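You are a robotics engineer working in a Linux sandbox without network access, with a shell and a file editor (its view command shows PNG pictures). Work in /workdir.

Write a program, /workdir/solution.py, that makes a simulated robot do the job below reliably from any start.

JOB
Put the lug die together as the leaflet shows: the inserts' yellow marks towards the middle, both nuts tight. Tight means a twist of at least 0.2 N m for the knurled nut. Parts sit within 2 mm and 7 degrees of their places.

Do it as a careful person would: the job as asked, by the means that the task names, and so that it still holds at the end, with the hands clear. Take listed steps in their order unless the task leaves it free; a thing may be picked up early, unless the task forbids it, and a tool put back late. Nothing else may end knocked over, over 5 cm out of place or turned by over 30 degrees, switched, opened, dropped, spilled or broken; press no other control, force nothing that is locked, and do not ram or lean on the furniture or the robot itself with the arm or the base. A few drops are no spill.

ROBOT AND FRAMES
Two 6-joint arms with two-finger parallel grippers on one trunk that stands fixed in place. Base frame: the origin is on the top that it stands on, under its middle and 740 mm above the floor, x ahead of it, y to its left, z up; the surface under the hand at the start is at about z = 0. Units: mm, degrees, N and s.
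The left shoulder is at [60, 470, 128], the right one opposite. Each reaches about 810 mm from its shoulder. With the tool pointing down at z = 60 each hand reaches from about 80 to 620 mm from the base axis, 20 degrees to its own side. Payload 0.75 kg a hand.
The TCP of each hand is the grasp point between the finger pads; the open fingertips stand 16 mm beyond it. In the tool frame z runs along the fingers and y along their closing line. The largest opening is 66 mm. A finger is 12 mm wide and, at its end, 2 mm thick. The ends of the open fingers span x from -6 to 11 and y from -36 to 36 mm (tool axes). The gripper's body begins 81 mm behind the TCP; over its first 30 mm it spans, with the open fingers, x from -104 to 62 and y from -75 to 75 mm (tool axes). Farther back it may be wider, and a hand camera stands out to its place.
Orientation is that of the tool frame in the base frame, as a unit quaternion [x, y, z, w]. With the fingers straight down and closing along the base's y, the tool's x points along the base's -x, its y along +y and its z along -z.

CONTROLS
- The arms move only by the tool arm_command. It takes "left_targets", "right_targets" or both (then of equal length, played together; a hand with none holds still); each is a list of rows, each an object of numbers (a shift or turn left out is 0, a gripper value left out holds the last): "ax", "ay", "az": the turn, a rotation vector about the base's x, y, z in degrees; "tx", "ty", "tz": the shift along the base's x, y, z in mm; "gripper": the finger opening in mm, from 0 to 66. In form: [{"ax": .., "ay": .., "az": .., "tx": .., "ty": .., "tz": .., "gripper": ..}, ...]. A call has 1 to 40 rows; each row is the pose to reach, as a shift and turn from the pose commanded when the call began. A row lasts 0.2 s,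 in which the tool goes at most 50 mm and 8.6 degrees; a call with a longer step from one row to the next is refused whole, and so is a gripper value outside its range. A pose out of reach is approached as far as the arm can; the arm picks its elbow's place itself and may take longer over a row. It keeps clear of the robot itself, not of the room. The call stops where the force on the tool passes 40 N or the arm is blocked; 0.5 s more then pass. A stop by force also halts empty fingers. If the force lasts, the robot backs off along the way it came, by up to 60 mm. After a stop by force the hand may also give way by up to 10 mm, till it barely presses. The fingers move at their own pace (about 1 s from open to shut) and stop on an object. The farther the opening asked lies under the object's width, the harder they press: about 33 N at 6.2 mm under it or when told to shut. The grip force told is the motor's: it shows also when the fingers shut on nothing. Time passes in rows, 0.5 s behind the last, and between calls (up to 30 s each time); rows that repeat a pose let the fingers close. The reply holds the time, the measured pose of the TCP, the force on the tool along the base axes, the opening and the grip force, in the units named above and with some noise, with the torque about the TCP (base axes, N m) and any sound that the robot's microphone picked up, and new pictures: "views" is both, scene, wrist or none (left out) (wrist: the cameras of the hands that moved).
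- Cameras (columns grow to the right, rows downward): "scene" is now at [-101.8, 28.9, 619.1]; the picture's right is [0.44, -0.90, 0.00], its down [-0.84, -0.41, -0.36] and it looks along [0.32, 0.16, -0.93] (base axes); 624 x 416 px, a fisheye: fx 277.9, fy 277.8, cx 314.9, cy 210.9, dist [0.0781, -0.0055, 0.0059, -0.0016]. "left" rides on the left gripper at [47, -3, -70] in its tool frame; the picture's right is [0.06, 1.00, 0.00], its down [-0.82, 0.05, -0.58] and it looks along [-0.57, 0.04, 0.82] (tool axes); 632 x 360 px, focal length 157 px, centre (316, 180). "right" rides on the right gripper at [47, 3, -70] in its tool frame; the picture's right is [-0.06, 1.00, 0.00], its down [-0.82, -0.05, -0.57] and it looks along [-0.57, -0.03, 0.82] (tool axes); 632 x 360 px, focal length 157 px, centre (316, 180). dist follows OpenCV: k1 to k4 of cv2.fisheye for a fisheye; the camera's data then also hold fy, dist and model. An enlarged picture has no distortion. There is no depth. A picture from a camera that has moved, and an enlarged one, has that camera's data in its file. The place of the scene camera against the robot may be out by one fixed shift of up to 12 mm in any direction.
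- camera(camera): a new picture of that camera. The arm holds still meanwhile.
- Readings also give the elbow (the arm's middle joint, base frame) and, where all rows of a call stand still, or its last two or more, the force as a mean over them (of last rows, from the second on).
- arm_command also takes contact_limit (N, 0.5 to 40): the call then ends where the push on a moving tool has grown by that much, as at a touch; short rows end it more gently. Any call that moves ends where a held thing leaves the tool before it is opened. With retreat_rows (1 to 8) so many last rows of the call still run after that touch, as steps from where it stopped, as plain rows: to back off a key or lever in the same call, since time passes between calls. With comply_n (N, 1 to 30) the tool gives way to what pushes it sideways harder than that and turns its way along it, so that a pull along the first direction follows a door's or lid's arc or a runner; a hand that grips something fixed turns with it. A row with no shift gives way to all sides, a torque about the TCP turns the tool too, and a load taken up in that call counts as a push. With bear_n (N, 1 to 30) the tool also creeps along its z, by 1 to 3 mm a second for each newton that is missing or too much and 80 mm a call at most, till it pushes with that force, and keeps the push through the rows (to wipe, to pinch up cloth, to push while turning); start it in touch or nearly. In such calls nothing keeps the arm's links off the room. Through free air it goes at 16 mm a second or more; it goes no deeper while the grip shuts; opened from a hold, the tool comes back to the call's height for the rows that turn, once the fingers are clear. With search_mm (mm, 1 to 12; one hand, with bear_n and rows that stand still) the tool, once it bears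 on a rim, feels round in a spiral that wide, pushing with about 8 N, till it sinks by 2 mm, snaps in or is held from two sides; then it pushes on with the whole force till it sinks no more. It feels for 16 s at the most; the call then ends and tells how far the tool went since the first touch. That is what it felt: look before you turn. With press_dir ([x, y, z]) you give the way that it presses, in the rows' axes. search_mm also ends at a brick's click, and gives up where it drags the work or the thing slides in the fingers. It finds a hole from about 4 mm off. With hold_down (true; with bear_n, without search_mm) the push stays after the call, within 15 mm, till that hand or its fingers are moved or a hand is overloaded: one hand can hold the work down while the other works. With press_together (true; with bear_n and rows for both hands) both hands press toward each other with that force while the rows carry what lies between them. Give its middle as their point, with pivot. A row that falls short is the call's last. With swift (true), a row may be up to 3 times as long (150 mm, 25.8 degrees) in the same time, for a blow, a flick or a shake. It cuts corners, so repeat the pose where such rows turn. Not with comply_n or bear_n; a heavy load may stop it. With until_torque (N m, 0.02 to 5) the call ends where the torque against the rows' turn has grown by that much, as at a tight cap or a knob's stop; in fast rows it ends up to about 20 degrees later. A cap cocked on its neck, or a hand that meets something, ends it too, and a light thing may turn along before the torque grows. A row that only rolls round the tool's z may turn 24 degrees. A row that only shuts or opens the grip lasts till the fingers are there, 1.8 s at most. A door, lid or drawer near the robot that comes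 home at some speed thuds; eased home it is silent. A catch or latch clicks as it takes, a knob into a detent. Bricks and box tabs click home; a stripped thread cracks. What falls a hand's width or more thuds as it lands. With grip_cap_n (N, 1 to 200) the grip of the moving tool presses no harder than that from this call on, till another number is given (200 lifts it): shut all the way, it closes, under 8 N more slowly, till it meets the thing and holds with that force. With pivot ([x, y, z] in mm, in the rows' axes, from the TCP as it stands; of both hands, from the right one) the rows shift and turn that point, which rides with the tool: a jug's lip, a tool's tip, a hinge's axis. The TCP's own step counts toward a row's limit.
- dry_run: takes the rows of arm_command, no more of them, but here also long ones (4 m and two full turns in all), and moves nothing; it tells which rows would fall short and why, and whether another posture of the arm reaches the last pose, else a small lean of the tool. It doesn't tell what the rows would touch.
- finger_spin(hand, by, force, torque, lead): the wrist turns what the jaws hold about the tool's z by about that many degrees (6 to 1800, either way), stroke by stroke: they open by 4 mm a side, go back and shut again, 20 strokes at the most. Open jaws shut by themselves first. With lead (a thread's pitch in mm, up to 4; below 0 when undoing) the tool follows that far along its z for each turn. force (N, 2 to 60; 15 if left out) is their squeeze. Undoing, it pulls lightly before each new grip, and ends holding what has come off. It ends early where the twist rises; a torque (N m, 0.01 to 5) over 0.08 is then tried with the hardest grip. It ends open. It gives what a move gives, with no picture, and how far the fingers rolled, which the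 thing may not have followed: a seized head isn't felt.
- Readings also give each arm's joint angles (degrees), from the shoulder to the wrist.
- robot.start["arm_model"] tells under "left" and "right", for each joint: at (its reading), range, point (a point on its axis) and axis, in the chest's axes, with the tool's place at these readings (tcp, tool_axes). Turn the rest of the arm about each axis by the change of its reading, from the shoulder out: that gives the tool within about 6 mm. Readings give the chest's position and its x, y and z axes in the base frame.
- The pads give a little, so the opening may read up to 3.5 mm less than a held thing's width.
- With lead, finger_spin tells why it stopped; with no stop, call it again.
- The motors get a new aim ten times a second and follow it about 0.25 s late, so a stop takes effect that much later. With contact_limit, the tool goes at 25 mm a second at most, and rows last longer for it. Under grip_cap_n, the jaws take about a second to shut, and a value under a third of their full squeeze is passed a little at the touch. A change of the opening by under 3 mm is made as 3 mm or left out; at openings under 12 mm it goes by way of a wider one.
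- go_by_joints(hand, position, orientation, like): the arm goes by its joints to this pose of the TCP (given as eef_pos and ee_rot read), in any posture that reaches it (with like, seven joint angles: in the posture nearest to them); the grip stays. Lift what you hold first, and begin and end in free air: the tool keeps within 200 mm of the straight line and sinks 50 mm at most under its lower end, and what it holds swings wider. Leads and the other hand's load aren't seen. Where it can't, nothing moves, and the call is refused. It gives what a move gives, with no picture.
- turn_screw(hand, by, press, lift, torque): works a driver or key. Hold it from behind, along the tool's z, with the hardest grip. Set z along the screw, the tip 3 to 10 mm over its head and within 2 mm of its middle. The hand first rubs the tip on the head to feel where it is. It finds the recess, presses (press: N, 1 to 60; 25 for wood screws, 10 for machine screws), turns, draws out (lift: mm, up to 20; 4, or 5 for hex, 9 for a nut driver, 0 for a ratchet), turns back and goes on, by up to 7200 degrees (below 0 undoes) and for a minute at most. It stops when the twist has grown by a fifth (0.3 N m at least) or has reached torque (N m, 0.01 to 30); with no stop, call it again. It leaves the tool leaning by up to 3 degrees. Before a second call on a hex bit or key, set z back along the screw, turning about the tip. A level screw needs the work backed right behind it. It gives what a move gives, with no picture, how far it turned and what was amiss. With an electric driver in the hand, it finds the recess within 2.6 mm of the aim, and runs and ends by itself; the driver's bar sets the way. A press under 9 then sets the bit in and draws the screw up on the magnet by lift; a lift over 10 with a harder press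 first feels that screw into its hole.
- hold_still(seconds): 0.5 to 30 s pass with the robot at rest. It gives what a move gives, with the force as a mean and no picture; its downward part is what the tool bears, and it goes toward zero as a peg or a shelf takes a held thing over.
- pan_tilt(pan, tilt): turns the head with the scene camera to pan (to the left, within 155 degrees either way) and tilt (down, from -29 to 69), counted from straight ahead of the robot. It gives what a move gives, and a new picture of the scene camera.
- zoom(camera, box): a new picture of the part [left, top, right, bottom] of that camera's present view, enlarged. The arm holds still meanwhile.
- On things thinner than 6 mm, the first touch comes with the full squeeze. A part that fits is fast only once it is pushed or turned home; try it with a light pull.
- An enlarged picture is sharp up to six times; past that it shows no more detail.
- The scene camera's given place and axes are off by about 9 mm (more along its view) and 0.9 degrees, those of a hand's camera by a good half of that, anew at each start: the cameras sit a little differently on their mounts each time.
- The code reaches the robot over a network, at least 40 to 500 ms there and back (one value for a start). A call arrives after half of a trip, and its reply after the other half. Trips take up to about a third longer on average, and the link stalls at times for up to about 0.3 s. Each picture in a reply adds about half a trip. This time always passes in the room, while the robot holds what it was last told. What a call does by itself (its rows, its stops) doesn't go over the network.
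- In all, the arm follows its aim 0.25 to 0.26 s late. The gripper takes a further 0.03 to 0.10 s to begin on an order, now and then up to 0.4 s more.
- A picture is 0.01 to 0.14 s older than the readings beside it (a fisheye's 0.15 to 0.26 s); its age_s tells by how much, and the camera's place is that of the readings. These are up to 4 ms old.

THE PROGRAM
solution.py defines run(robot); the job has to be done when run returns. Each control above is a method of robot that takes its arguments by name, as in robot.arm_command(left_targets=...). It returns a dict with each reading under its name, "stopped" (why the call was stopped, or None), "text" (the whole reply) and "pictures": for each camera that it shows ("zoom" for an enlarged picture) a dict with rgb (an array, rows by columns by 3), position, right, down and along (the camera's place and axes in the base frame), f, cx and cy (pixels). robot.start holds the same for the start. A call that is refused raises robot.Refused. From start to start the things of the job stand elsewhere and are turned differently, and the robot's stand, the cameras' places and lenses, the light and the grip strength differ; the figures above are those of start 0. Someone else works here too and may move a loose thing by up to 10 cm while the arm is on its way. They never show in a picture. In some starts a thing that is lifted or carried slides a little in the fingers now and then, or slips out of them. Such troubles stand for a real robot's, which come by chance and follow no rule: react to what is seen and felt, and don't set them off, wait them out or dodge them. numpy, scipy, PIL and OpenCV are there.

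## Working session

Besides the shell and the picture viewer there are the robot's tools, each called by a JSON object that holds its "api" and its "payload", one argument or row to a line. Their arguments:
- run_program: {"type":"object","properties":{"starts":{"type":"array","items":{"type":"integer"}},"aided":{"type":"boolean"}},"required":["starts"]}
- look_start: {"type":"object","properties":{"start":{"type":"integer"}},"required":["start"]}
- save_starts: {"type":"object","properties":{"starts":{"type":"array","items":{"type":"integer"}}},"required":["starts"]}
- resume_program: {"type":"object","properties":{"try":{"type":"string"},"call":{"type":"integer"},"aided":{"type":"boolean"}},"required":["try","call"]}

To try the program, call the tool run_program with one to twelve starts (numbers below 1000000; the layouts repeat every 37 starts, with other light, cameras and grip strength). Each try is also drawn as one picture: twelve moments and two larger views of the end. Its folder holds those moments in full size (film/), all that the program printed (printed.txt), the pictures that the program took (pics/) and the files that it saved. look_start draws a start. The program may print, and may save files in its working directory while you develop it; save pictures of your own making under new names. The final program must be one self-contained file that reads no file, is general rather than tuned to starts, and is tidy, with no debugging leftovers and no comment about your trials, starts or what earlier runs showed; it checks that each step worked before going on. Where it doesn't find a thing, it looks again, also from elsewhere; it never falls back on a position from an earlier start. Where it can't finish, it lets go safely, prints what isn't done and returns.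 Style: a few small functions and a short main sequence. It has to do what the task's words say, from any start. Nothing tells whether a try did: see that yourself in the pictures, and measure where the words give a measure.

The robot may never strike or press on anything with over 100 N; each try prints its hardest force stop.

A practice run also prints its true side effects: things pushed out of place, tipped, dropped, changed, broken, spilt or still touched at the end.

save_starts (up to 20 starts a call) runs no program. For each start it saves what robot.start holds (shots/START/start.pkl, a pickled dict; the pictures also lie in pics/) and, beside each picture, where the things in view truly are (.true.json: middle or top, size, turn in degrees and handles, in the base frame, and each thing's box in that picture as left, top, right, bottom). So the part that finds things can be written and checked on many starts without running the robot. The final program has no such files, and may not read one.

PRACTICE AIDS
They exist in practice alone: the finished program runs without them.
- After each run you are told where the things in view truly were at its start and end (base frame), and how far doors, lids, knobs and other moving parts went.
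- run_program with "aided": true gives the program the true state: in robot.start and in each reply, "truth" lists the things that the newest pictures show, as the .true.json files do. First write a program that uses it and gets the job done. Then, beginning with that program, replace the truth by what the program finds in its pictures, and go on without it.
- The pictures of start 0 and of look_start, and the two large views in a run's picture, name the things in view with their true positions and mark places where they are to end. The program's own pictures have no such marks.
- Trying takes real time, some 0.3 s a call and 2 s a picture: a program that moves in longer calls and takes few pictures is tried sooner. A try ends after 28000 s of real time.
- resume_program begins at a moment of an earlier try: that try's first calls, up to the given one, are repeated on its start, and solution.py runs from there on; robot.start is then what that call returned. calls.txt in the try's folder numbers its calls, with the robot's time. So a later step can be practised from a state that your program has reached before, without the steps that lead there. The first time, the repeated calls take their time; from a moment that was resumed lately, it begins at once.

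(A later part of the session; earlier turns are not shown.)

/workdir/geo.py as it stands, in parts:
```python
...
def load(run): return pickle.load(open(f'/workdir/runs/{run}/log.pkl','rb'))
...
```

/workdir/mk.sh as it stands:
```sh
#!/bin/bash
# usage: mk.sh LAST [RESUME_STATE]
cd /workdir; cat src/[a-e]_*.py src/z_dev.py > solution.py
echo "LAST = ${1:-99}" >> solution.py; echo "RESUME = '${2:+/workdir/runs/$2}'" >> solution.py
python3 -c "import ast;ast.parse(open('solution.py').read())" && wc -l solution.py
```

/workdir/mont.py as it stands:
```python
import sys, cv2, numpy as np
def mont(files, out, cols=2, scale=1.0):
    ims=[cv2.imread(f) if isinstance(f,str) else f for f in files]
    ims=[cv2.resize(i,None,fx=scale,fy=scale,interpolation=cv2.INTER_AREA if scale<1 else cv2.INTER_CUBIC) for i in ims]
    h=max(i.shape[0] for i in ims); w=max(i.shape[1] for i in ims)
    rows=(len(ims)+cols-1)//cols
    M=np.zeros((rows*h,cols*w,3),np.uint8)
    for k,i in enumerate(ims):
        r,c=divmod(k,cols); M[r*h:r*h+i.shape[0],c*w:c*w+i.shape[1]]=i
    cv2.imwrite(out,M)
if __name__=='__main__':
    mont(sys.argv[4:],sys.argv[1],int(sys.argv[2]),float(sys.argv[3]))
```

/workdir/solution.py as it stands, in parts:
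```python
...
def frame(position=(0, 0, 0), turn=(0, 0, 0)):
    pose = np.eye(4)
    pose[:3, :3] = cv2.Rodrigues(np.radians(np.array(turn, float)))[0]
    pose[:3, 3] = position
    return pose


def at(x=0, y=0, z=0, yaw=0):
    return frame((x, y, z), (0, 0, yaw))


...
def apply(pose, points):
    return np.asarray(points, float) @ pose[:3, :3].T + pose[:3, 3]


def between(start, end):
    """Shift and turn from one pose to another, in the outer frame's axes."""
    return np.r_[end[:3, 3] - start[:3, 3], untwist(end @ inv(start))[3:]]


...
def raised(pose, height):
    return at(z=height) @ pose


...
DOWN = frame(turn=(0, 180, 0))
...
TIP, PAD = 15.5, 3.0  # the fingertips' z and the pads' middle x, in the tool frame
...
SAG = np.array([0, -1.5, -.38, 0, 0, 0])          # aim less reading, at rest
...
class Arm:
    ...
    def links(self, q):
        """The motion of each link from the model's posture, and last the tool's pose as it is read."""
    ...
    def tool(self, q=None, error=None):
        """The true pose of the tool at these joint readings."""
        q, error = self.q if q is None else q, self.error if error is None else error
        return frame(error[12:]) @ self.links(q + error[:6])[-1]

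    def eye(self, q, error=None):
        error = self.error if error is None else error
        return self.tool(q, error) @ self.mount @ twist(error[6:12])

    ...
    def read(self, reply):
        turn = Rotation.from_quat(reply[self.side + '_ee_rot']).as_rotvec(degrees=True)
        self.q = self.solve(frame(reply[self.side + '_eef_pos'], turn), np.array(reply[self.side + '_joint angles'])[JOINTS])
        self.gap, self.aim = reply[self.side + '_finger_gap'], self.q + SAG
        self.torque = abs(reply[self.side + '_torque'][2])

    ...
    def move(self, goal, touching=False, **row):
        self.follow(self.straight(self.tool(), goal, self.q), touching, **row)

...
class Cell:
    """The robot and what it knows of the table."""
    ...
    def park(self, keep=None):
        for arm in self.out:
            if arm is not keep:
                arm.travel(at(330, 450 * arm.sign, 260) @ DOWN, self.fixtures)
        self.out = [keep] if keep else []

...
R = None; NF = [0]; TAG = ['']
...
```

```bash
cd /workdir && cat > an2.py <<'EOF'
from off import *
D=pickle.load(open(sys.argv[1],'rb')); q0=D[0][1]; last=None
for tag,q,qr,T,F in D:
    if tag!=last: q0=prev if last else q; p0=pp if last else T[:3,3]; print(tag,'q',q0.round(1))
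    print('  ',' '.join('%5.2f'%v for v in q-q0),'|',' '.join('%5.1f'%v for v in T[:3,3]-p0))
    last=tag; prev=q; pp=T[:3,3]
EOF
python3 an2.py runs/025_start4/x.pkl
```

```text
still q [55.5 13.2 74.4 -0.1 92.3 25.5]
    0.00  0.00  0.00  0.00  0.00  0.00 |   0.0   0.0   0.0
   -0.03 -0.07  0.09  0.09 -0.10 -0.03 |  -0.1   0.0  -0.0
   -0.02 -0.08  0.09  0.09 -0.09 -0.02 |  -0.2  -0.0   0.1
   -0.01 -0.09  0.11  0.09 -0.09 -0.00 |  -0.3  -0.0   0.1
   -0.01 -0.13  0.13  0.09 -0.07 -0.01 |  -0.4  -0.2   0.3
   -0.00 -0.15  0.15  0.09 -0.08  0.00 |  -0.5  -0.2   0.3
down q [55.5 13.1 74.6  0.  92.2 25.5]
    0.00 -0.00  0.00 -0.00 -0.00  0.00 |   0.0   0.0   0.0
    0.04 -0.01  0.41 -0.00 -0.40 -0.07 |  -0.2   0.2  -2.1
    0.02  0.01  0.50  0.00 -0.51 -0.10 |   0.0   0.2  -2.7
    0.02  0.08  0.65  0.00 -0.73 -0.10 |   0.2   0.5  -4.0
    0.04  0.02  1.18 -0.00 -1.20 -0.07 |  -0.1   0.4  -6.3
    0.02 -0.01  1.47 -0.00 -1.46 -0.10 |  -0.0   0.2  -7.6
    0.03 -0.05  1.76 -0.00 -1.70 -0.08 |  -0.2   0.1  -8.8
    0.02 -0.02  2.07  0.07 -1.96 -0.09 |  -0.4   0.1 -10.7
    0.03 -0.06  2.41 -0.00 -2.35 -0.08 |  -0.2   0.1 -12.2
    0.03  0.02  2.35  0.00 -2.36 -0.08 |  -0.0   0.4 -12.4
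    0.04 -0.11  2.99 -0.00 -2.87 -0.08 |  -0.4  -0.1 -14.8
    0.06 -0.06  3.20 -0.00 -3.14 -0.05 |  -0.4   0.2 -16.3
    0.06 -0.05  3.59 -0.00 -3.54 -0.05 |  -0.4   0.2 -18.4
    0.03 -0.09  3.67  0.09 -3.66 -0.09 |  -0.4   0.3 -18.6
    0.05 -0.05  4.05 -0.00 -4.00 -0.06 |  -0.4   0.1 -20.8
    0.03 -0.05  4.16  0.09 -4.18 -0.08 |  -0.4   0.4 -21.4
    0.03 -0.09  4.40  0.10 -4.55 -0.09 |  -0.2   0.7 -22.4
   -0.00 -0.07  4.85  0.09 -4.86 -0.12 |  -0.3   0.1 -24.9
    0.00 -0.09  4.94  0.10 -5.09 -0.12 |  -0.1   0.5 -25.2
    0.06 -0.16  5.24  0.03 -5.40 -0.06 |  -0.3   0.5 -26.2
j4+1 q [55.5 12.9 79.8  0.1 86.8 25.5]
   -0.00  0.06  0.14  0.06  0.05 -0.01 |  -0.5  -0.4  -1.2
   -0.00  0.04  0.21  0.06 -0.00 -0.00 |  -0.6  -0.5  -1.4
   -0.00 -0.01  0.31  0.06 -0.06 -0.01 |  -0.7  -0.7  -1.6
    0.05 -0.03  0.46 -0.03 -0.11  0.05 |  -1.0  -1.0  -2.2
    0.02  0.00  0.43  0.05 -0.03  0.01 |  -1.1  -1.1  -2.3
    0.03 -0.03  0.51  0.05 -0.06  0.03 |  -1.3  -1.2  -2.4
    0.05  0.09  0.51 -0.06  0.21  0.06 |  -1.6  -2.0  -3.3
    0.02  0.05  0.54  0.01  0.30  0.02 |  -1.9  -2.4  -3.2
    0.02  0.03  0.57  0.01  0.30  0.01 |  -1.9  -2.5  -3.2
    0.01  0.01  0.60 -0.00  0.45  0.01 |  -2.2  -3.1  -3.2
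    0.00 -0.01  0.62 -0.00  0.44  0.00 |  -2.2  -3.2  -3.2
   -0.03  0.00  0.63  0.07  0.51 -0.03 |  -2.4  -3.4  -3.3
j4-1 q [55.5 12.9 80.4  0.1 87.3 25.4]
    0.01 -0.06  0.08  0.00 -0.02  0.01 |  -0.2  -0.2   0.0
    0.11 -0.11  0.20 -0.16 -0.10  0.12 |  -0.5  -0.3  -0.2
    0.11 -0.11  0.16 -0.16 -0.06  0.12 |  -0.5  -0.3   0.0
    0.12 -0.10  0.12 -0.16 -0.04  0.12 |  -0.5  -0.2   0.1
    0.08 -0.11  0.10 -0.09  0.08  0.09 |  -0.7  -0.5   0.3
    0.03 -0.08  0.02  0.00  0.06  0.03 |  -0.4  -0.2   0.5
    0.03 -0.04 -0.07  0.00  0.12  0.03 |  -0.3   0.0   0.7
    0.03 -0.02 -0.13  0.00  0.15  0.03 |  -0.2   0.1   0.8
    0.02 -0.10 -0.03 -0.14 -0.20  0.02 |   0.7   0.4   0.9
    0.04 -0.08 -0.10 -0.14 -0.16  0.05 |   0.6   0.6   1.1
    0.01 -0.09 -0.11 -0.05 -0.22  0.01 |   0.7   0.8   1.2
   -0.05 -0.10 -0.14  0.04 -0.24 -0.05 |   0.9   0.9   1.5
j0+1 q [55.4 12.8 80.3  0.2 87.1 25.4]
    0.04 -0.02 -0.01 -0.07 -0.06  0.04 |   0.1   0.2   0.2
    0.04  0.05 -0.13 -0.07 -0.01  0.04 |   0.3   0.5   0.3
    0.07  0.08 -0.19  0.03 -0.21 -0.05 |   0.4   1.6   0.4
    0.12  0.03 -0.09 -0.05 -0.34  0.01 |   0.3   1.7   0.3
    0.16  0.05 -0.11 -0.05 -0.35  0.03 |   0.1   2.0   0.2
    0.29  0.05 -0.07 -0.05 -0.39  0.04 |  -0.7   2.5  -0.0
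    0.30  0.04 -0.03 -0.05 -0.41  0.05 |  -0.8   2.5  -0.1
    0.41  0.06 -0.00 -0.05 -0.46  0.05 |  -1.4   3.0  -0.4
    0.50  0.03 -0.05 -0.05 -0.40  0.14 |  -2.0   3.3   0.0
    0.52  0.01  0.02 -0.05 -0.44  0.16 |  -2.2   3.3  -0.2
    0.66 -0.00  0.06 -0.05 -0.47  0.30 |  -3.1   3.8  -0.3
    0.69  0.02  0.03  0.03 -0.37  0.10 |  -3.6   3.9  -0.3
j0-1 q [56.1 12.8 80.3  0.2 86.7 25.5]
    0.02  0.03 -0.08  0.00  0.05  0.02 |  -0.0   0.2   0.2
    0.03  0.02 -0.08  0.00  0.07 -0.11 |  -0.1   0.2   0.3
    0.03  0.02 -0.08  0.00  0.07 -0.23 |  -0.1   0.2   0.3
    0.01  0.03 -0.14  0.00  0.11 -0.24 |  -0.0   0.2   0.5
    0.00  0.04 -0.15  0.00  0.11  0.00 |   0.1   0.2   0.5
   -0.01  0.05 -0.18  0.00  0.14 -0.01 |   0.2   0.2   0.6
    0.02 -0.00 -0.13 -0.08  0.05  0.02 |   0.3   0.2   0.7
   -0.17 -0.03 -0.11 -0.07  0.05  0.05 |   1.4  -0.7   0.8
   -0.19 -0.02 -0.15 -0.07  0.08  0.04 |   1.5  -0.7   0.9
   -0.21  0.00 -0.19 -0.07  0.11  0.13 |   1.7  -0.7   1.0
   -0.22  0.01 -0.21 -0.07  0.11  0.12 |   1.8  -0.7   1.0
   -0.25  0.09 -0.37 -0.07  0.20  0.09 |   2.2  -0.5   1.3
j3+1 q [55.9 12.9 80.   0.1 86.9 25.6]
   -0.02 -0.01 -0.01  0.00  0.02 -0.02 |   0.1  -0.1   0.1
   -0.03  0.00 -0.04  0.00  0.04 -0.03 |   0.2  -0.1   0.2
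   -0.04  0.02 -0.06  0.00  0.04 -0.04 |   0.3  -0.1   0.2
   -0.24  0.04 -0.06  0.42 -0.19 -0.27 |   0.8   0.6  -0.0
   -0.25  0.03  0.00  0.42 -0.24 -0.27 |   0.8   0.5  -0.2
   -0.25  0.00  0.08  0.42 -0.29 -0.27 |   0.7   0.4  -0.4
   -0.24 -0.03  0.13  0.42 -0.32 -0.27 |   0.6   0.3  -0.5
   -0.25 -0.07  0.23  0.42 -0.37 -0.27 |   0.5   0.1  -0.7
   -0.28 -0.01  0.16  0.50 -0.28 -0.31 |   0.5   0.1  -0.8
   -0.20 -0.01  0.19  0.50 -0.30 -0.12 |   0.0   0.4  -0.9
   -0.18  0.03  0.14  0.91 -0.34 -0.23 |  -1.1   1.6  -0.9
   -0.18  0.00  0.19  0.91 -0.37 -0.23 |  -1.2   1.5  -1.0
j3-1 q [55.7 12.9 80.2  1.  86.5 25.3]
   -0.01 -0.01  0.06  0.00 -0.04 -0.01 |   0.0  -0.1  -0.2
   -0.01 -0.06  0.12 -0.00 -0.06  0.10 |  -0.1  -0.3  -0.2
   -0.01 -0.06  0.11 -0.00 -0.05  0.10 |  -0.1  -0.3  -0.1
   -0.02 -0.05  0.07  0.00 -0.02  0.09 |   0.0  -0.3   0.0
   -0.02 -0.05  0.07  0.00 -0.02  0.09 |   0.0  -0.3   0.0
   -0.10 -0.08  0.12 -0.41  0.00 -0.08 |   1.5  -1.7  -0.1
   -0.11 -0.09  0.16 -0.41 -0.02 -0.09 |   1.5  -1.8  -0.2
   -0.07 -0.07  0.16 -0.50  0.03 -0.04 |   1.4  -1.9  -0.4
   -0.07 -0.07  0.16 -0.50  0.03 -0.04 |   1.4  -1.9  -0.4
   -0.09 -0.07  0.17 -0.50  0.02 -0.06 |   1.5  -2.0  -0.4
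   -0.07 -0.10  0.21 -0.90 -0.10 -0.02 |   2.7  -2.5  -0.4
   -0.08 -0.09  0.17 -0.90 -0.08 -0.03 |   2.8  -2.5  -0.3
j1 q [55.6 12.8 80.3  0.1 86.5 25.3]
    0.00 -0.00  0.00 -0.00 -0.00  0.11 |  -0.0   0.0  -0.0
    0.00 -0.00  0.00 -0.00 -0.00  0.11 |  -0.0   0.0  -0.0
   -0.01 -0.06  0.11 -0.16 -0.06 -0.00 |   0.4  -0.6  -0.1
   -0.01 -0.04  0.10 -0.16 -0.07  0.00 |   0.4  -0.5  -0.2
    0.00 -0.03  0.11 -0.16 -0.10  0.01 |   0.4  -0.4  -0.4
    0.01  0.04  0.06 -0.09 -0.02  0.02 |   0.1  -0.2  -0.6
    0.02  0.08  0.02 -0.09 -0.02  0.02 |   0.2   0.0  -0.7
   -0.01  0.64 -0.03 -0.06  0.20 -0.01 |   0.3  -0.1  -4.6
   -0.01  0.68 -0.09 -0.06  0.22 -0.00 |   0.4   0.1  -4.6
    0.03  0.63  0.04 -0.13 -0.11  0.03 |   0.7   0.6  -4.9
    0.01  1.17 -0.11 -0.03  0.32  0.01 |   0.3   0.4  -8.1
    0.01  1.21 -0.19 -0.03  0.36  0.02 |   0.4   0.6  -8.0
    0.01  1.24 -0.21 -0.03  0.35  0.01 |   0.5   0.7  -8.1
   -0.00  1.19 -0.05 -0.01  0.08 -0.00 |   0.7   0.9  -8.6
    0.03  1.82 -0.17 -0.07  0.21  0.03 |   1.0   1.4 -12.7
still q [55.6 14.7 80.2  0.1 86.7 25.3]
   -0.01  0.05 -0.11 -0.00  0.06 -0.01 |   0.2   0.2   0.2
   -0.01  0.08 -0.17 -0.00  0.09 -0.01 |   0.3   0.3   0.3
   -0.01  0.10 -0.23 -0.00  0.12 -0.01 |   0.4   0.4   0.4
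    0.00  0.11 -0.20  0.00  0.09  0.00 |   0.3   0.5   0.2
   -0.01  0.12 -0.24 -0.00  0.11 -0.01 |   0.4   0.5   0.3
   -0.01  0.15 -0.28 -0.00  0.13 -0.01 |   0.5   0.6   0.3
```

```bash
cd /workdir && cat > an3.py <<'EOF'
from off import *
L=pickle.load(open('runs/025_start4/log.pkl','rb'))
for n,name,k,o in L[2:8]+L[28:40]+L[-21:]:
    print(n,o['time_s'],o['right_joint angles'],o['right_eef_pos'],o['right_ee_rot'],o['chest position'],o['right_elbow'],o['left_eef_pos'])
EOF
python3 an3.py
```

```text
3 6.9 [55.4, 13.2, 0.0, 74.5, 0.0, 92.2, 25.4] [302.1, -118.8, 218.8] [-0.258, 0.966, 0.0, 0.001] [-0.0, -0.1, 127.9] [132.1, -366.1, 407.0] [289.3, 31.1, 234.3]
4 8.2 [55.4, 13.2, 0.0, 74.5, 0.0, 92.2, 25.5] [302.0, -118.8, 218.8] [-0.258, 0.966, 0.001, 0.001] [-0.0, -0.1, 127.9] [132.1, -366.1, 407.0] [289.3, 31.0, 234.3]
5 9.4 [55.4, 13.2, 0.0, 74.5, 0.0, 92.2, 25.5] [301.9, -118.8, 218.9] [-0.258, 0.966, 0.001, 0.001] [-0.0, -0.1, 127.9] [132.1, -366.1, 407.0] [289.2, 30.9, 234.4]
6 10.7 [55.4, 13.2, 0.0, 74.5, 0.0, 92.2, 25.5] [301.8, -118.8, 218.9] [-0.258, 0.966, 0.001, 0.001] [-0.0, -0.1, 127.9] [132.1, -366.1, 407.0] [289.2, 30.9, 234.4]
7 11.9 [55.4, 13.1, 0.0, 74.5, 0.0, 92.2, 25.5] [301.7, -119.0, 219.1] [-0.258, 0.966, 0.001, 0.001] [-0.0, -0.1, 127.9] [132.1, -366.1, 407.0] [289.2, 30.8, 234.4]
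8 13.1 [55.4, 13.1, 0.0, 74.6, 0.0, 92.2, 25.5] [301.6, -119.0, 219.1] [-0.258, 0.966, 0.001, 0.001] [-0.0, -0.1, 127.9] [132.1, -366.1, 407.0] [289.1, 30.8, 234.4]
29 39.0 [55.5, 13.0, 0.0, 80.0, 0.1, 86.8, 25.5] [300.8, -118.9, 191.7] [-0.259, 0.966, 0.002, 0.001] [-0.0, -0.1, 127.9] [131.0, -367.0, 407.0] [289.0, 30.5, 234.6]
30 40.3 [55.5, 13.0, 0.0, 80.1, 0.1, 86.8, 25.5] [300.7, -119.0, 191.5] [-0.259, 0.966, 0.002, 0.001] [-0.0, -0.1, 127.9] [131.0, -367.0, 407.0] [289.0, 30.4, 234.6]
31 41.5 [55.5, 13.0, 0.0, 80.1, 0.1, 86.8, 25.5] [300.6, -119.2, 191.3] [-0.259, 0.966, 0.002, 0.001] [-0.0, -0.1, 127.9] [131.0, -367.0, 407.0] [289.0, 30.4, 234.6]
32 42.8 [55.5, 12.9, 0.0, 80.2, 0.1, 86.8, 25.5] [300.3, -119.5, 190.7] [-0.259, 0.966, 0.001, 0.001] [-0.0, -0.1, 127.9] [131.0, -367.0, 407.0] [289.0, 30.4, 234.6]
33 44.0 [55.5, 12.9, 0.0, 80.3, 0.1, 86.8, 25.5] [300.2, -119.6, 190.6] [-0.259, 0.966, 0.001, 0.0] [-0.0, -0.1, 127.9] [131.0, -367.0, 407.0] [289.0, 30.4, 234.6]
34 45.2 [55.5, 12.9, 0.0, 80.3, 0.1, 86.8, 25.5] [300.0, -119.7, 190.5] [-0.259, 0.966, 0.001, 0.0] [-0.0, -0.1, 127.9] [131.0, -367.0, 407.0] [288.9, 30.4, 234.6]
35 46.4 [55.5, 12.9, 0.0, 80.5, 0.1, 86.9, 25.5] [299.7, -120.5, 189.6] [-0.259, 0.966, -0.002, -0.002] [-0.0, -0.1, 127.9] [131.0, -367.0, 407.0] [288.9, 30.4, 234.6]
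36 47.6 [55.5, 12.9, 0.0, 80.5, 0.1, 87.0, 25.5] [299.4, -120.9, 189.7] [-0.259, 0.966, -0.002, -0.003] [-0.0, -0.1, 127.9] [131.0, -367.0, 407.0] [288.9, 30.4, 234.6]
37 48.9 [55.5, 12.9, 0.0, 80.5, 0.1, 87.0, 25.5] [299.4, -121.0, 189.7] [-0.259, 0.966, -0.002, -0.003] [-0.0, -0.1, 127.9] [131.0, -367.0, 407.0] [288.9, 30.4, 234.6]
38 50.1 [55.5, 12.9, 0.0, 80.5, 0.1, 87.1, 25.5] [299.1, -121.6, 189.7] [-0.259, 0.966, -0.003, -0.004] [-0.0, -0.1, 127.9] [131.0, -367.0, 407.0] [288.9, 30.4, 234.6]
39 51.4 [55.5, 12.9, 0.0, 80.5, 0.1, 87.2, 25.5] [299.1, -121.7, 189.7] [-0.259, 0.966, -0.003, -0.004] [-0.0, -0.1, 127.9] [131.0, -367.0, 407.0] [288.9, 30.4, 234.6]
40 52.6 [55.5, 12.9, 0.0, 80.6, 0.1, 87.2, 25.5] [298.9, -121.9, 189.6] [-0.259, 0.966, -0.003, -0.005] [-0.0, -0.1, 127.9] [131.0, -367.0, 407.0] [288.9, 30.4, 234.6]
101 128.2 [55.6, 12.8, 0.0, 80.4, 0.1, 86.4, 25.3] [300.0, -118.6, 190.8] [-0.26, 0.965, 0.003, 0.002] [-0.0, -0.1, 127.9] [130.0, -366.9, 407.0] [288.8, 30.3, 234.7]
102 129.4 [55.6, 12.8, 0.0, 80.4, 0.1, 86.4, 25.3] [300.0, -118.6, 190.8] [-0.26, 0.965, 0.003, 0.002] [-0.0, -0.1, 127.9] [130.0, -366.9, 407.0] [288.8, 30.3, 234.7]
103 130.7 [55.6, 12.8, 0.0, 80.4, 0.0, 86.4, 25.3] [300.4, -119.2, 190.7] [-0.261, 0.965, 0.002, 0.003] [-0.0, -0.1, 127.9] [130.0, -366.9, 407.0] [288.8, 30.3, 234.7]
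104 131.9 [55.6, 12.8, 0.0, 80.4, 0.0, 86.5, 25.3] [300.4, -119.1, 190.6] [-0.261, 0.965, 0.002, 0.003] [-0.0, -0.1, 127.9] [130.0, -366.9, 407.0] [288.8, 30.3, 234.7]
105 133.1 [55.6, 12.9, 0.0, 80.4, 0.0, 86.4, 25.3] [300.4, -119.0, 190.4] [-0.261, 0.965, 0.002, 0.003] [-0.0, -0.1, 127.9] [130.0, -366.9, 407.0] [288.8, 30.3, 234.7]
106 134.3 [55.6, 12.9, 0.0, 80.4, 0.1, 86.4, 25.3] [300.1, -118.8, 190.2] [-0.261, 0.965, 0.002, 0.002] [-0.0, -0.1, 127.9] [131.1, -366.9, 406.8] [288.8, 30.3, 234.7]
107 135.6 [55.6, 12.9, 0.0, 80.4, 0.1, 86.4, 25.3] [300.2, -118.6, 190.1] [-0.261, 0.965, 0.002, 0.002] [-0.0, -0.1, 127.9] [131.1, -366.9, 406.8] [288.8, 30.3, 234.7]
108 136.8 [55.6, 13.5, 0.0, 80.4, 0.1, 86.6, 25.3] [300.3, -118.7, 186.2] [-0.261, 0.965, -0.002, -0.003] [-0.0, -0.1, 127.9] [132.0, -365.0, 406.1] [288.8, 30.3, 234.7]
109 138.1 [55.6, 13.5, 0.0, 80.3, 0.1, 86.6, 25.3] [300.4, -118.5, 186.2] [-0.261, 0.965, -0.002, -0.003] [-0.0, -0.1, 127.9] [132.0, -365.0, 406.1] [288.8, 30.3, 234.7]
110 139.3 [55.6, 13.5, 0.0, 80.3, 0.1, 86.4, 25.3] [300.7, -118.0, 185.9] [-0.261, 0.965, -0.001, -0.001] [-0.0, -0.1, 127.9] [132.1, -364.0, 406.1] [288.8, 30.3, 234.7]
111 140.5 [55.6, 14.0, 0.0, 80.3, 0.1, 86.8, 25.3] [300.3, -118.2, 182.7] [-0.261, 0.965, -0.005, -0.007] [-0.0, -0.1, 127.9] [133.9, -362.1, 404.8] [288.8, 30.3, 234.7]
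112 141.7 [55.6, 14.0, 0.0, 80.2, 0.1, 86.8, 25.3] [300.4, -118.0, 182.8] [-0.261, 0.965, -0.005, -0.007] [-0.0, -0.1, 127.9] [133.9, -362.1, 404.8] [288.8, 30.3, 234.7]
113 143.0 [55.6, 14.1, 0.0, 80.2, 0.1, 86.8, 25.3] [300.5, -117.9, 182.7] [-0.261, 0.965, -0.005, -0.007] [-0.0, -0.1, 127.9] [133.9, -362.1, 404.8] [288.8, 30.3, 234.7]
114 144.2 [55.6, 14.1, 0.0, 80.2, 0.1, 86.6, 25.3] [300.7, -117.7, 182.2] [-0.261, 0.965, -0.004, -0.006] [-0.0, -0.1, 127.9] [134.0, -361.9, 403.9] [288.8, 30.3, 234.7]
115 145.5 [55.6, 14.7, 0.0, 80.2, 0.1, 86.7, 25.3] [301.0, -117.2, 178.1] [-0.261, 0.965, -0.008, -0.01] [-0.0, -0.1, 127.9] [135.1, -360.0, 402.8] [288.8, 30.3, 234.7]
116 146.7 [55.6, 14.7, 0.0, 80.1, 0.1, 86.7, 25.3] [301.2, -117.0, 178.3] [-0.261, 0.965, -0.008, -0.01] [-0.0, -0.1, 127.9] [136.1, -359.9, 403.1] [288.8, 30.3, 234.7]
117 147.9 [55.6, 14.7, 0.0, 80.1, 0.1, 86.7, 25.3] [301.3, -116.9, 178.4] [-0.261, 0.965, -0.008, -0.01] [-0.0, -0.1, 127.9] [136.1, -359.9, 403.1] [288.8, 30.3, 234.7]
118 149.1 [55.6, 14.7, 0.0, 80.0, 0.1, 86.8, 25.3] [301.4, -116.8, 178.5] [-0.261, 0.965, -0.008, -0.01] [-0.0, -0.1, 127.9] [135.9, -359.1, 402.9] [288.8, 30.3, 234.7]
119 150.3 [55.6, 14.8, 0.0, 80.0, 0.1, 86.8, 25.3] [301.3, -116.7, 178.3] [-0.261, 0.965, -0.008, -0.01] [-0.0, -0.1, 127.9] [135.9, -359.1, 402.9] [288.8, 30.3, 234.7]
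120 151.5 [55.6, 14.8, 0.0, 79.9, 0.1, 86.8, 25.3] [301.4, -116.7, 178.4] [-0.261, 0.965, -0.008, -0.01] [-0.0, -0.1, 127.9] [135.9, -359.1, 402.9] [288.8, 30.3, 234.7]
121 152.8 [55.6, 14.8, 0.0, 79.9, 0.1, 86.8, 25.3] [301.5, -116.6, 178.4] [-0.261, 0.965, -0.008, -0.01] [-0.0, -0.1, 127.9] [135.9, -359.1, 402.9] [288.8, 30.3, 234.7]
```

```bash
cd /workdir
cat > x2.py <<'EOF'
def experiment(R):
    cell = Cell(R); cell.park(); arm = cell.arms[1]; out = []; trials = []
    rng = np.random.default_rng(int(abs(R.start['right_eef_pos'][0]) * 10))
    def raw(tag, rows):
        o = R.arm_command(right_targets=rows); arm.read(o)
        out.append((tag, arm.q.copy(), np.array(o['right_joint angles']), arm.tool(), o['right_wrist_force']))
    arm.move(at(330, -200, 200, 20) @ DOWN)
    for _ in range(14): raw('yaw', [dict(az=.12)] * 2)
    for _ in range(14): raw('roll', [dict(ax=.12)] * 2)
    for t in range(12):
        r, b = rng.uniform(330, 520), np.radians(rng.uniform(25, 60))
        out_, side = np.array([np.cos(b), np.sin(b), 0]), np.array([-np.sin(b), np.cos(b), 0])
        goal = at(60 + r * np.cos(b), -470 + r * np.sin(b), 112, rng.uniform(-40, 100)) @ DOWN
        variant = t % 3; log = []
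        arm.move(raised(goal, 45))
        arm.move(frame((out_ * 3 - side * 2.5) * (variant == 1)) @ raised(goal, 20))
        for k in range(9):
            m = apply(arm.tool(), (PAD, 0, 40)) - apply(goal, (PAD, 0, 40)); log.append((m @ out_, m @ side, m[2], *between(goal, arm.tool())[3:]))
            step = np.r_[-m[:2] * (.9, .7, .6)[variant], -2.5]
            o = R.arm_command(right_targets=[dict(zip(('tx', 'ty', 'tz'), step.tolist()))] * 2); arm.read(o)
        trials.append((variant, r, np.array(log)))
    pickle.dump(out, open('x.pkl', 'wb')); pickle.dump(trials, open('t.pkl', 'wb'))
EOF
./mk.sh 0; cat x2.py >> solution.py
```

```text
1333 solution.py
```

{"api": "run_program", "payload": {
  "starts": [0,4]
}}

```text
start 0: the program ran to its end; ended at 269 s after 168 calls; force stops 0; side effects: none; picture: runs/026_start0/film.png
truly, at the start (base frame, mm): die base middle [222.0, -64.0, 43.0], turned 106.0 degrees; spacer rail middle [396.0, 303.0, 17.0], turned 27.0 degrees; spacer rail middle [105.0, 20.0, 17.0], turned -118.0 degrees; ejector plate middle [270.0, 154.0, 5.0], turned 155.0 degrees; ejector pin middle [257.0, -207.0, 32.0], turned -92.0 degrees; ejector pin middle [256.0, -240.0, 32.0], turned -92.0 degrees; return spring middle [100.0, -193.0, 12.0], turned -45.0 degrees; return spring middle [316.0, -187.0, 12.0], turned 5.0 degrees; holder plate middle [402.0, -91.0, 7.0], turned 112.0 degrees; runner block middle [26.0, 202.0, 8.0], turned 173.0 degrees; cavity insert middle [211.0, 307.0, 8.0], turned -34.0 degrees; cavity insert middle [290.0, 274.0, 8.0], turned -6.0 degrees; sprue cone middle [65.0, -290.0, 15.0], turned -135.0 degrees; washer middle [366.0, -280.0, 15.0], turned -105.0 degrees;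 washer middle [353.0, -328.0, 15.0], turned -105.0 degrees; knurled nut middle [404.0, 178.0, 11.0], turned 163.0 degrees
truly, at the end (base frame, mm): die base middle [222.0, -64.0, 43.0], turned 106.0 degrees; spacer rail middle [396.0, 303.0, 17.0], turned 27.0 degrees; spacer rail middle [105.0, 20.0, 17.0], turned -118.0 degrees; ejector plate middle [270.0, 154.0, 5.0], turned 155.0 degrees; return spring middle [100.0, -193.0, 12.0], turned -45.0 degrees; return spring middle [316.0, -187.0, 12.0], turned 5.0 degrees; holder plate middle [402.0, -91.0, 7.0], turned 112.0 degrees; runner block middle [26.0, 202.0, 8.0], turned 173.0 degrees; cavity insert middle [211.0, 307.0, 8.0], turned -34.0 degrees; cavity insert middle [290.0, 274.0, 8.0], turned -6.0 degrees; sprue cone middle [65.0, -290.0, 15.0], turned -135.0 degrees; washer middle [366.0, -280.0, 15.0], turned -105.0 degrees; washer middle [353.0, -328.0, 15.0], turned -105.0 degrees; knurled nut middle [404.0, 178.0, 11.0], turned 163.0 degrees; washer rest middle [360.0, -304.0, 8.0], turned -105.0 degrees; pin stand middle [235.0, -256.0, 7.0], turned -92.0 degrees

start 4: the program ran to its end; ended at 255 s after 167 calls; force stops 0; side effects: none; picture: runs/026_start4/film.png
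truly, at the start (base frame, mm): die base middle [220.0, 13.0, 43.0], turned -81.0 degrees; spacer rail middle [306.0, 216.0, 17.0], turned 59.0 degrees; spacer rail middle [248.0, 359.0, 17.0], turned -153.0 degrees; ejector plate middle [349.0, 81.0, 5.0], turned 171.0 degrees; ejector pin middle [166.0, -231.0, 32.0], turned -73.0 degrees; ejector pin middle [176.0, -263.0, 32.0], turned -73.0 degrees; ejector pin middle [186.0, -294.0, 32.0], turned -73.0 degrees; ejector pin middle [196.0, -326.0, 32.0], turned -73.0 degrees; return spring middle [281.0, -136.0, 12.0], turned -18.0 degrees; return spring middle [520.0, -245.0, 12.0], turned -20.0 degrees; holder plate middle [413.0, 386.0, 7.0], turned 22.0 degrees; runner block middle [228.0, 270.0, 8.0], turned 119.0 degrees; cavity insert middle [178.0, 166.0, 8.0], turned -68.0 degrees; cavity insert middle [542.0, 289.0, 8.0], turned 141.0 degrees; sprue cone middle [309.0, -82.0, 15.0], turned 121.0 degrees; washer middle [298.0, -238.0, 15.0], turned -103.0 degrees
truly, at the end (base frame, mm): die base middle [220.0, 13.0, 43.0], turned -81.0 degrees; spacer rail middle [306.0, 216.0, 17.0], turned 59.0 degrees; spacer rail middle [248.0, 359.0, 17.0], turned -153.0 degrees; ejector plate middle [349.0, 81.0, 5.0], turned 171.0 degrees; ejector pin middle [166.0, -231.0, 32.0], turned -73.0 degrees; ejector pin middle [176.0, -263.0, 32.0], turned -73.0 degrees; ejector pin middle [186.0, -294.0, 32.0], turned -73.0 degrees; ejector pin middle [196.0, -326.0, 32.0], turned -73.0 degrees; return spring middle [281.0, -136.0, 12.0], turned -18.0 degrees; holder plate middle [413.0, 386.0, 7.0], turned 22.0 degrees; runner block middle [228.0, 270.0, 8.0], turned 119.0 degrees; cavity insert middle [178.0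, 166.0, 8.0], turned -68.0 degrees; cavity insert middle [542.0, 289.0, 8.0], turned 141.0 degrees; core pin middle [128.0, -243.0, 17.0], turned -73.0 degrees; sprue cone middle [309.0, -82.0, 15.0], turned 121.0 degrees; washer middle [298.0, -238.0, 15.0], turned -103.0 degrees
```

```bash
cd /workdir && cat > an4.py <<'EOF'
from off import *
for run in sys.argv[1:]:
    D=pickle.load(open(f'runs/{run}/x.pkl','rb'))
    for tag in ('yaw','roll'):
        T=[d[3] for d in D if d[0]==tag]
        if T: print(tag,' '.join('%.2f'%between(T[0],t)[5 if tag=='yaw' else 3] for t in T))
    for v,r,L in sorted(pickle.load(open(f'runs/{run}/t.pkl','rb')),key=lambda t:t[0]):
        print(v,'%.0f'%r,'rad',' '.join('%4.1f'%x for x in L[:,0]),'| tan',' '.join('%4.1f'%x for x in L[:,1]),'| z %.1f %.1f'%(L[0,2],L[-1,2]),'rot',L[-1,3:].round(1))
EOF
python3 an4.py 026_start0 026_start4
```

```text
yaw 0.00 0.00 0.00 0.36 0.36 0.36 0.47 0.83 0.83 0.83 1.06 1.06 1.39 1.39
roll 0.00 0.00 0.00 0.00 0.58 0.56 0.56 0.56 0.88 0.88 0.88 0.88 0.88 1.29
0 429 rad  2.2  0.7 -0.4  0.3  0.7 -0.6  0.7  0.4 -0.3 | tan  0.4  0.5  0.5  0.4  0.2  0.0 -0.0 -0.2 -0.3 | z 20.8 4.8 rot [ 0.7 -0.4  0.1]
0 469 rad  0.7  0.8  0.8  0.1  0.1 -0.2 -0.3  0.1  0.6 | tan -0.8 -0.8  0.0 -0.0 -0.2 -0.1  0.9  1.0  0.9 | z 22.3 8.6 rot [ 0.7 -0.8 -0.2]
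0 407 rad  1.7  1.9  0.2  0.1 -0.2 -0.3  0.4  1.1 -1.1 | tan -0.9 -0.6  0.2  0.2  0.2  0.2  0.4  0.3  0.1 | z 21.4 4.5 rot [ 0.5 -0.7  0.2]
0 349 rad  0.1  1.4  0.3  0.3 -0.5  0.8 -0.2 -0.6  0.7 | tan -0.1 -0.3 -0.3  0.0 -0.1 -0.2 -0.0 -0.0  0.0 | z 23.1 8.9 rot [ 1.1 -0.5  0.2]
1 332 rad  3.3  2.8 -0.5  0.5  0.2 -0.1 -0.2  0.4 -0.1 | tan -3.0 -1.6 -0.2 -0.0  0.1  0.2  0.3  0.1  0.1 | z 20.7 5.8 rot [ 0.4 -0.6  0.1]
1 410 rad  2.8  3.0 -0.7  0.3 -0.5  0.9  0.3  0.4 -0.7 | tan -2.9 -2.6 -0.5  0.5  0.6  0.7  0.7  0.4  0.1 | z 22.1 6.9 rot [ 0.5 -0.4 -0.1]
1 406 rad  5.4  1.4  0.8  0.3  0.2  0.1 -0.3  0.2 -0.6 | tan -1.7 -1.8 -1.0  0.1  0.2  0.1  0.3 -0.0  0.3 | z 23.8 4.3 rot [ 0.7 -0.2  0.2]
1 466 rad  4.1  3.7  0.2 -0.2  0.9 -0.6 -0.4  0.2 -0.4 | tan -1.8 -2.0 -0.5 -0.4  0.3  0.2  0.1  0.3  0.5 | z 22.7 3.1 rot [ 0.  -0.3  0.3]
2 456 rad  1.5  1.1  0.6  0.2  0.3  0.4 -0.2  0.5 -0.5 | tan -0.0 -0.3 -0.3 -0.1 -0.1 -0.0  0.2  0.3  0.2 | z 20.8 3.8 rot [ 0.5 -0.2  0.2]
2 338 rad -0.2 -0.1  2.1  0.2  0.7  0.1  0.1  0.5 -0.1 | tan  0.2  0.2  0.0  0.1  0.1  0.1  0.2 -0.1 -0.1 | z 21.0 8.1 rot [ 0.9 -0.8  0.3]
2 514 rad  0.2  0.4  1.6 -0.2 -0.1  0.1  1.0 -0.2 -1.0 | tan  0.1 -0.0 -0.2 -0.3 -0.0 -0.1 -0.1 -0.1 -0.3 | z 19.9 1.3 rot [ 0.2 -0.1 -0.1]
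2 401 rad  0.0  0.7  0.8  0.5 -0.4  0.2  0.6  0.4 -0.3 | tan -0.9 -0.4  0.1 -0.0  0.2  0.2  0.1  0.1  0.3 | z 23.6 10.1 rot [ 1.  -1.1 -0.4]
yaw 0.00 0.23 0.23 0.23 0.58 0.58 0.58 0.92 0.92 0.92 1.39 1.28 1.28 1.64
roll 0.00 0.00 0.00 0.49 0.49 0.49 0.49 0.47 0.92 0.92 0.92 1.13 1.13 1.13
0 464 rad  0.3  0.3  1.2 -0.0  0.8 -0.6  0.5  0.2  0.4 | tan  0.2  0.2  0.5  0.4  0.3  0.4  0.2  0.4 -0.3 | z 20.9 6.9 rot [ 0.7 -0.5 -0. ]
0 487 rad  2.4 -0.3  0.3 -0.3 -0.1  0.0 -0.3  0.1  1.1 | tan -1.1 -0.9 -0.5  0.5  0.3  0.3  0.3  0.4  0.4 | z 21.8 5.5 rot [ 0.4 -0.4  0. ]
0 434 rad  1.7  0.2  0.6 -0.0 -0.2 -0.2  0.1  0.2  0.3 | tan  0.3  0.4  0.4  0.1  0.3  0.4  0.2 -0.0  0.3 | z 20.1 5.6 rot [ 0.3 -0.6 -0.1]
0 485 rad  2.0  1.3 -0.2 -0.1 -0.0 -0.3  0.4 -1.3 -0.4 | tan  1.3  0.4  0.4  0.1 -0.5 -0.5 -0.7 -0.6 -0.4 | z 21.0 2.6 rot [ 0.4 -0.4  0.1]
1 358 rad  3.5  3.1  0.0  0.1  0.2 -0.1  0.2  0.1  0.6 | tan -2.5 -2.1 -0.6 -0.7 -0.1  0.1 -0.0  0.3  0.4 | z 23.4 7.4 rot [ 0.6 -0.9  0.1]
1 508 rad  2.7  2.2  0.8  0.1 -0.5  0.5 -0.4  0.1  0.0 | tan -0.6 -0.9 -0.7 -0.7 -0.7 -0.6 -0.3  0.0  0.2 | z 21.9 1.4 rot [-0.2  0.   0.3]
1 466 rad  3.8  2.4  0.1 -0.4 -0.5  0.9 -0.2 -0.2  0.4 | tan -3.0 -2.8 -1.0 -0.2  0.0  0.1 -0.2  0.1  0.3 | z 21.2 2.0 rot [-0.1 -0.1 -0. ]
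1 463 rad  0.9  1.2  1.0  0.1  0.0 -0.1 -0.0  0.6 -0.7 | tan -2.3 -1.0 -0.4 -0.3 -0.1  0.1 -0.0 -0.1  0.0 | z 24.0 8.0 rot [ 0.5 -0.2 -0.1]
2 333 rad  0.9  1.9  0.7  0.4  0.8 -0.1  0.0 -0.7  0.1 | tan -0.6 -0.6 -0.3 -0.2 -0.2 -0.1  0.2  0.3  0.3 | z 22.5 8.5 rot [ 0.9 -0.8 -0. ]
2 390 rad  1.5  1.5  0.3 -0.5  0.2  0.5 -0.7  0.0  0.1 | tan -0.2 -0.2 -0.3 -0.6 -0.3 -0.3 -0.1 -0.3 -0.1 | z 23.7 9.9 rot [ 0.7 -1.2  0. ]
2 443 rad  0.8  1.4  0.3 -0.7  0.2  0.0  1.0 -0.2 -0.1 | tan  0.2  0.1  0.1  0.4  0.5  0.2  0.1  0.3  0.1 | z 25.0 9.3 rot [ 0.7 -0.7 -0.1]
2 373 rad  0.9  1.5  1.0 -0.2 -0.3  0.8  0.7 -1.0 -0.0 | tan  1.2  1.1  1.0 -0.2  0.2 -0.1 -0.1  0.0 -0.1 | z 23.4 9.8 rot [ 0.9 -0.7 -0. ]
```

```bash
cd /workdir && cat > x3.py <<'EOF'
def experiment(R):
    cell = Cell(R); cell.park(); arm = cell.arms[1]; out = []
    KEYS = ('tx', 'ty', 'tz', 'ax', 'ay', 'az')
    def raw(tag, s, flush):
        s = np.array(s, float); rows = [s + (0, 0, 0, 0, 0, 2.5)] * flush + [s, s]
        o = R.arm_command(right_targets=[dict(zip(KEYS, r.tolist())) for r in rows]); arm.read(o)
        out.append((tag, arm.q.copy(), np.array(o['right_joint angles']), arm.tool(), o['right_wrist_force']))
    def js(dq):
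        a = arm.q + SAG; return between(arm.links(a)[-1], arm.links(a + dq)[-1])
    arm.move(at(330, -120, 210, 20) @ DOWN); arm.move(at(330, -120, 170, 20) @ DOWN)
    for _ in range(10): raw('rollF', (0, 0, 0, .12, 0, 0), 1)
    for _ in range(16): raw('j1F', js(np.eye(6)[1] * .15), 1)
    for _ in range(14): raw('j4F', js(np.eye(6)[4] * .1), 1)
    for _ in range(14): raw('downF', (0, 0, -1.5, 0, 0, 0), 1)
    for _ in range(14): raw('down', (0, 0, -.4, 0, 0, 0), 0)
    for _ in range(16): raw('tan', (-.24, .18, 0, 0, 0, 0), 0)
    pickle.dump(out, open('x.pkl', 'wb'))
EOF
./mk.sh 0; cat x3.py >> solution.py
```

```text
1333 solution.py
```

{"api": "run_program", "payload": {
  "starts": [4]
}}

```text
start 4: the program ran to its end; ended at 138 s after 92 calls; force stops 0; side effects: none; picture: runs/027_start4/film.png
truly, at the start (base frame, mm): die base middle [220.0, 13.0, 43.0], turned -81.0 degrees; spacer rail middle [306.0, 216.0, 17.0], turned 59.0 degrees; spacer rail middle [248.0, 359.0, 17.0], turned -153.0 degrees; ejector plate middle [349.0, 81.0, 5.0], turned 171.0 degrees; ejector pin middle [166.0, -231.0, 32.0], turned -73.0 degrees; ejector pin middle [176.0, -263.0, 32.0], turned -73.0 degrees; ejector pin middle [186.0, -294.0, 32.0], turned -73.0 degrees; ejector pin middle [196.0, -326.0, 32.0], turned -73.0 degrees; return spring middle [281.0, -136.0, 12.0], turned -18.0 degrees; return spring middle [520.0, -245.0, 12.0], turned -20.0 degrees; holder plate middle [413.0, 386.0, 7.0], turned 22.0 degrees; runner block middle [228.0, 270.0, 8.0], turned 119.0 degrees; cavity insert middle [178.0, 166.0, 8.0], turned -68.0 degrees; cavity insert middle [542.0, 289.0, 8.0], turned 141.0 degrees; sprue cone middle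 [309.0, -82.0, 15.0], turned 121.0 degrees; washer middle [298.0, -238.0, 15.0], turned -103.0 degrees
truly, at the end (base frame, mm): die base middle [220.0, 13.0, 43.0], turned -81.0 degrees; spacer rail middle [306.0, 216.0, 17.0], turned 59.0 degrees; spacer rail middle [248.0, 359.0, 17.0], turned -153.0 degrees; ejector plate middle [349.0, 81.0, 5.0], turned 171.0 degrees; ejector pin middle [166.0, -231.0, 32.0], turned -73.0 degrees; ejector pin middle [176.0, -263.0, 32.0], turned -73.0 degrees; ejector pin middle [186.0, -294.0, 32.0], turned -73.0 degrees; ejector pin middle [196.0, -326.0, 32.0], turned -73.0 degrees; return spring middle [281.0, -136.0, 12.0], turned -18.0 degrees; holder plate middle [413.0, 386.0, 7.0], turned 22.0 degrees; runner block middle [228.0, 270.0, 8.0], turned 119.0 degrees; cavity insert middle [178.0, 166.0, 8.0], turned -68.0 degrees; cavity insert middle [542.0, 289.0, 8.0], turned 141.0 degrees; sprue cone middle [309.0, -82.0, 15.0], turned 121.0 degrees; washer middle [298.0, -238.0, 15.0], turned -103.0 degrees; washer middle [287.0, -286.0, 15.0], turned -103.0 degrees
```

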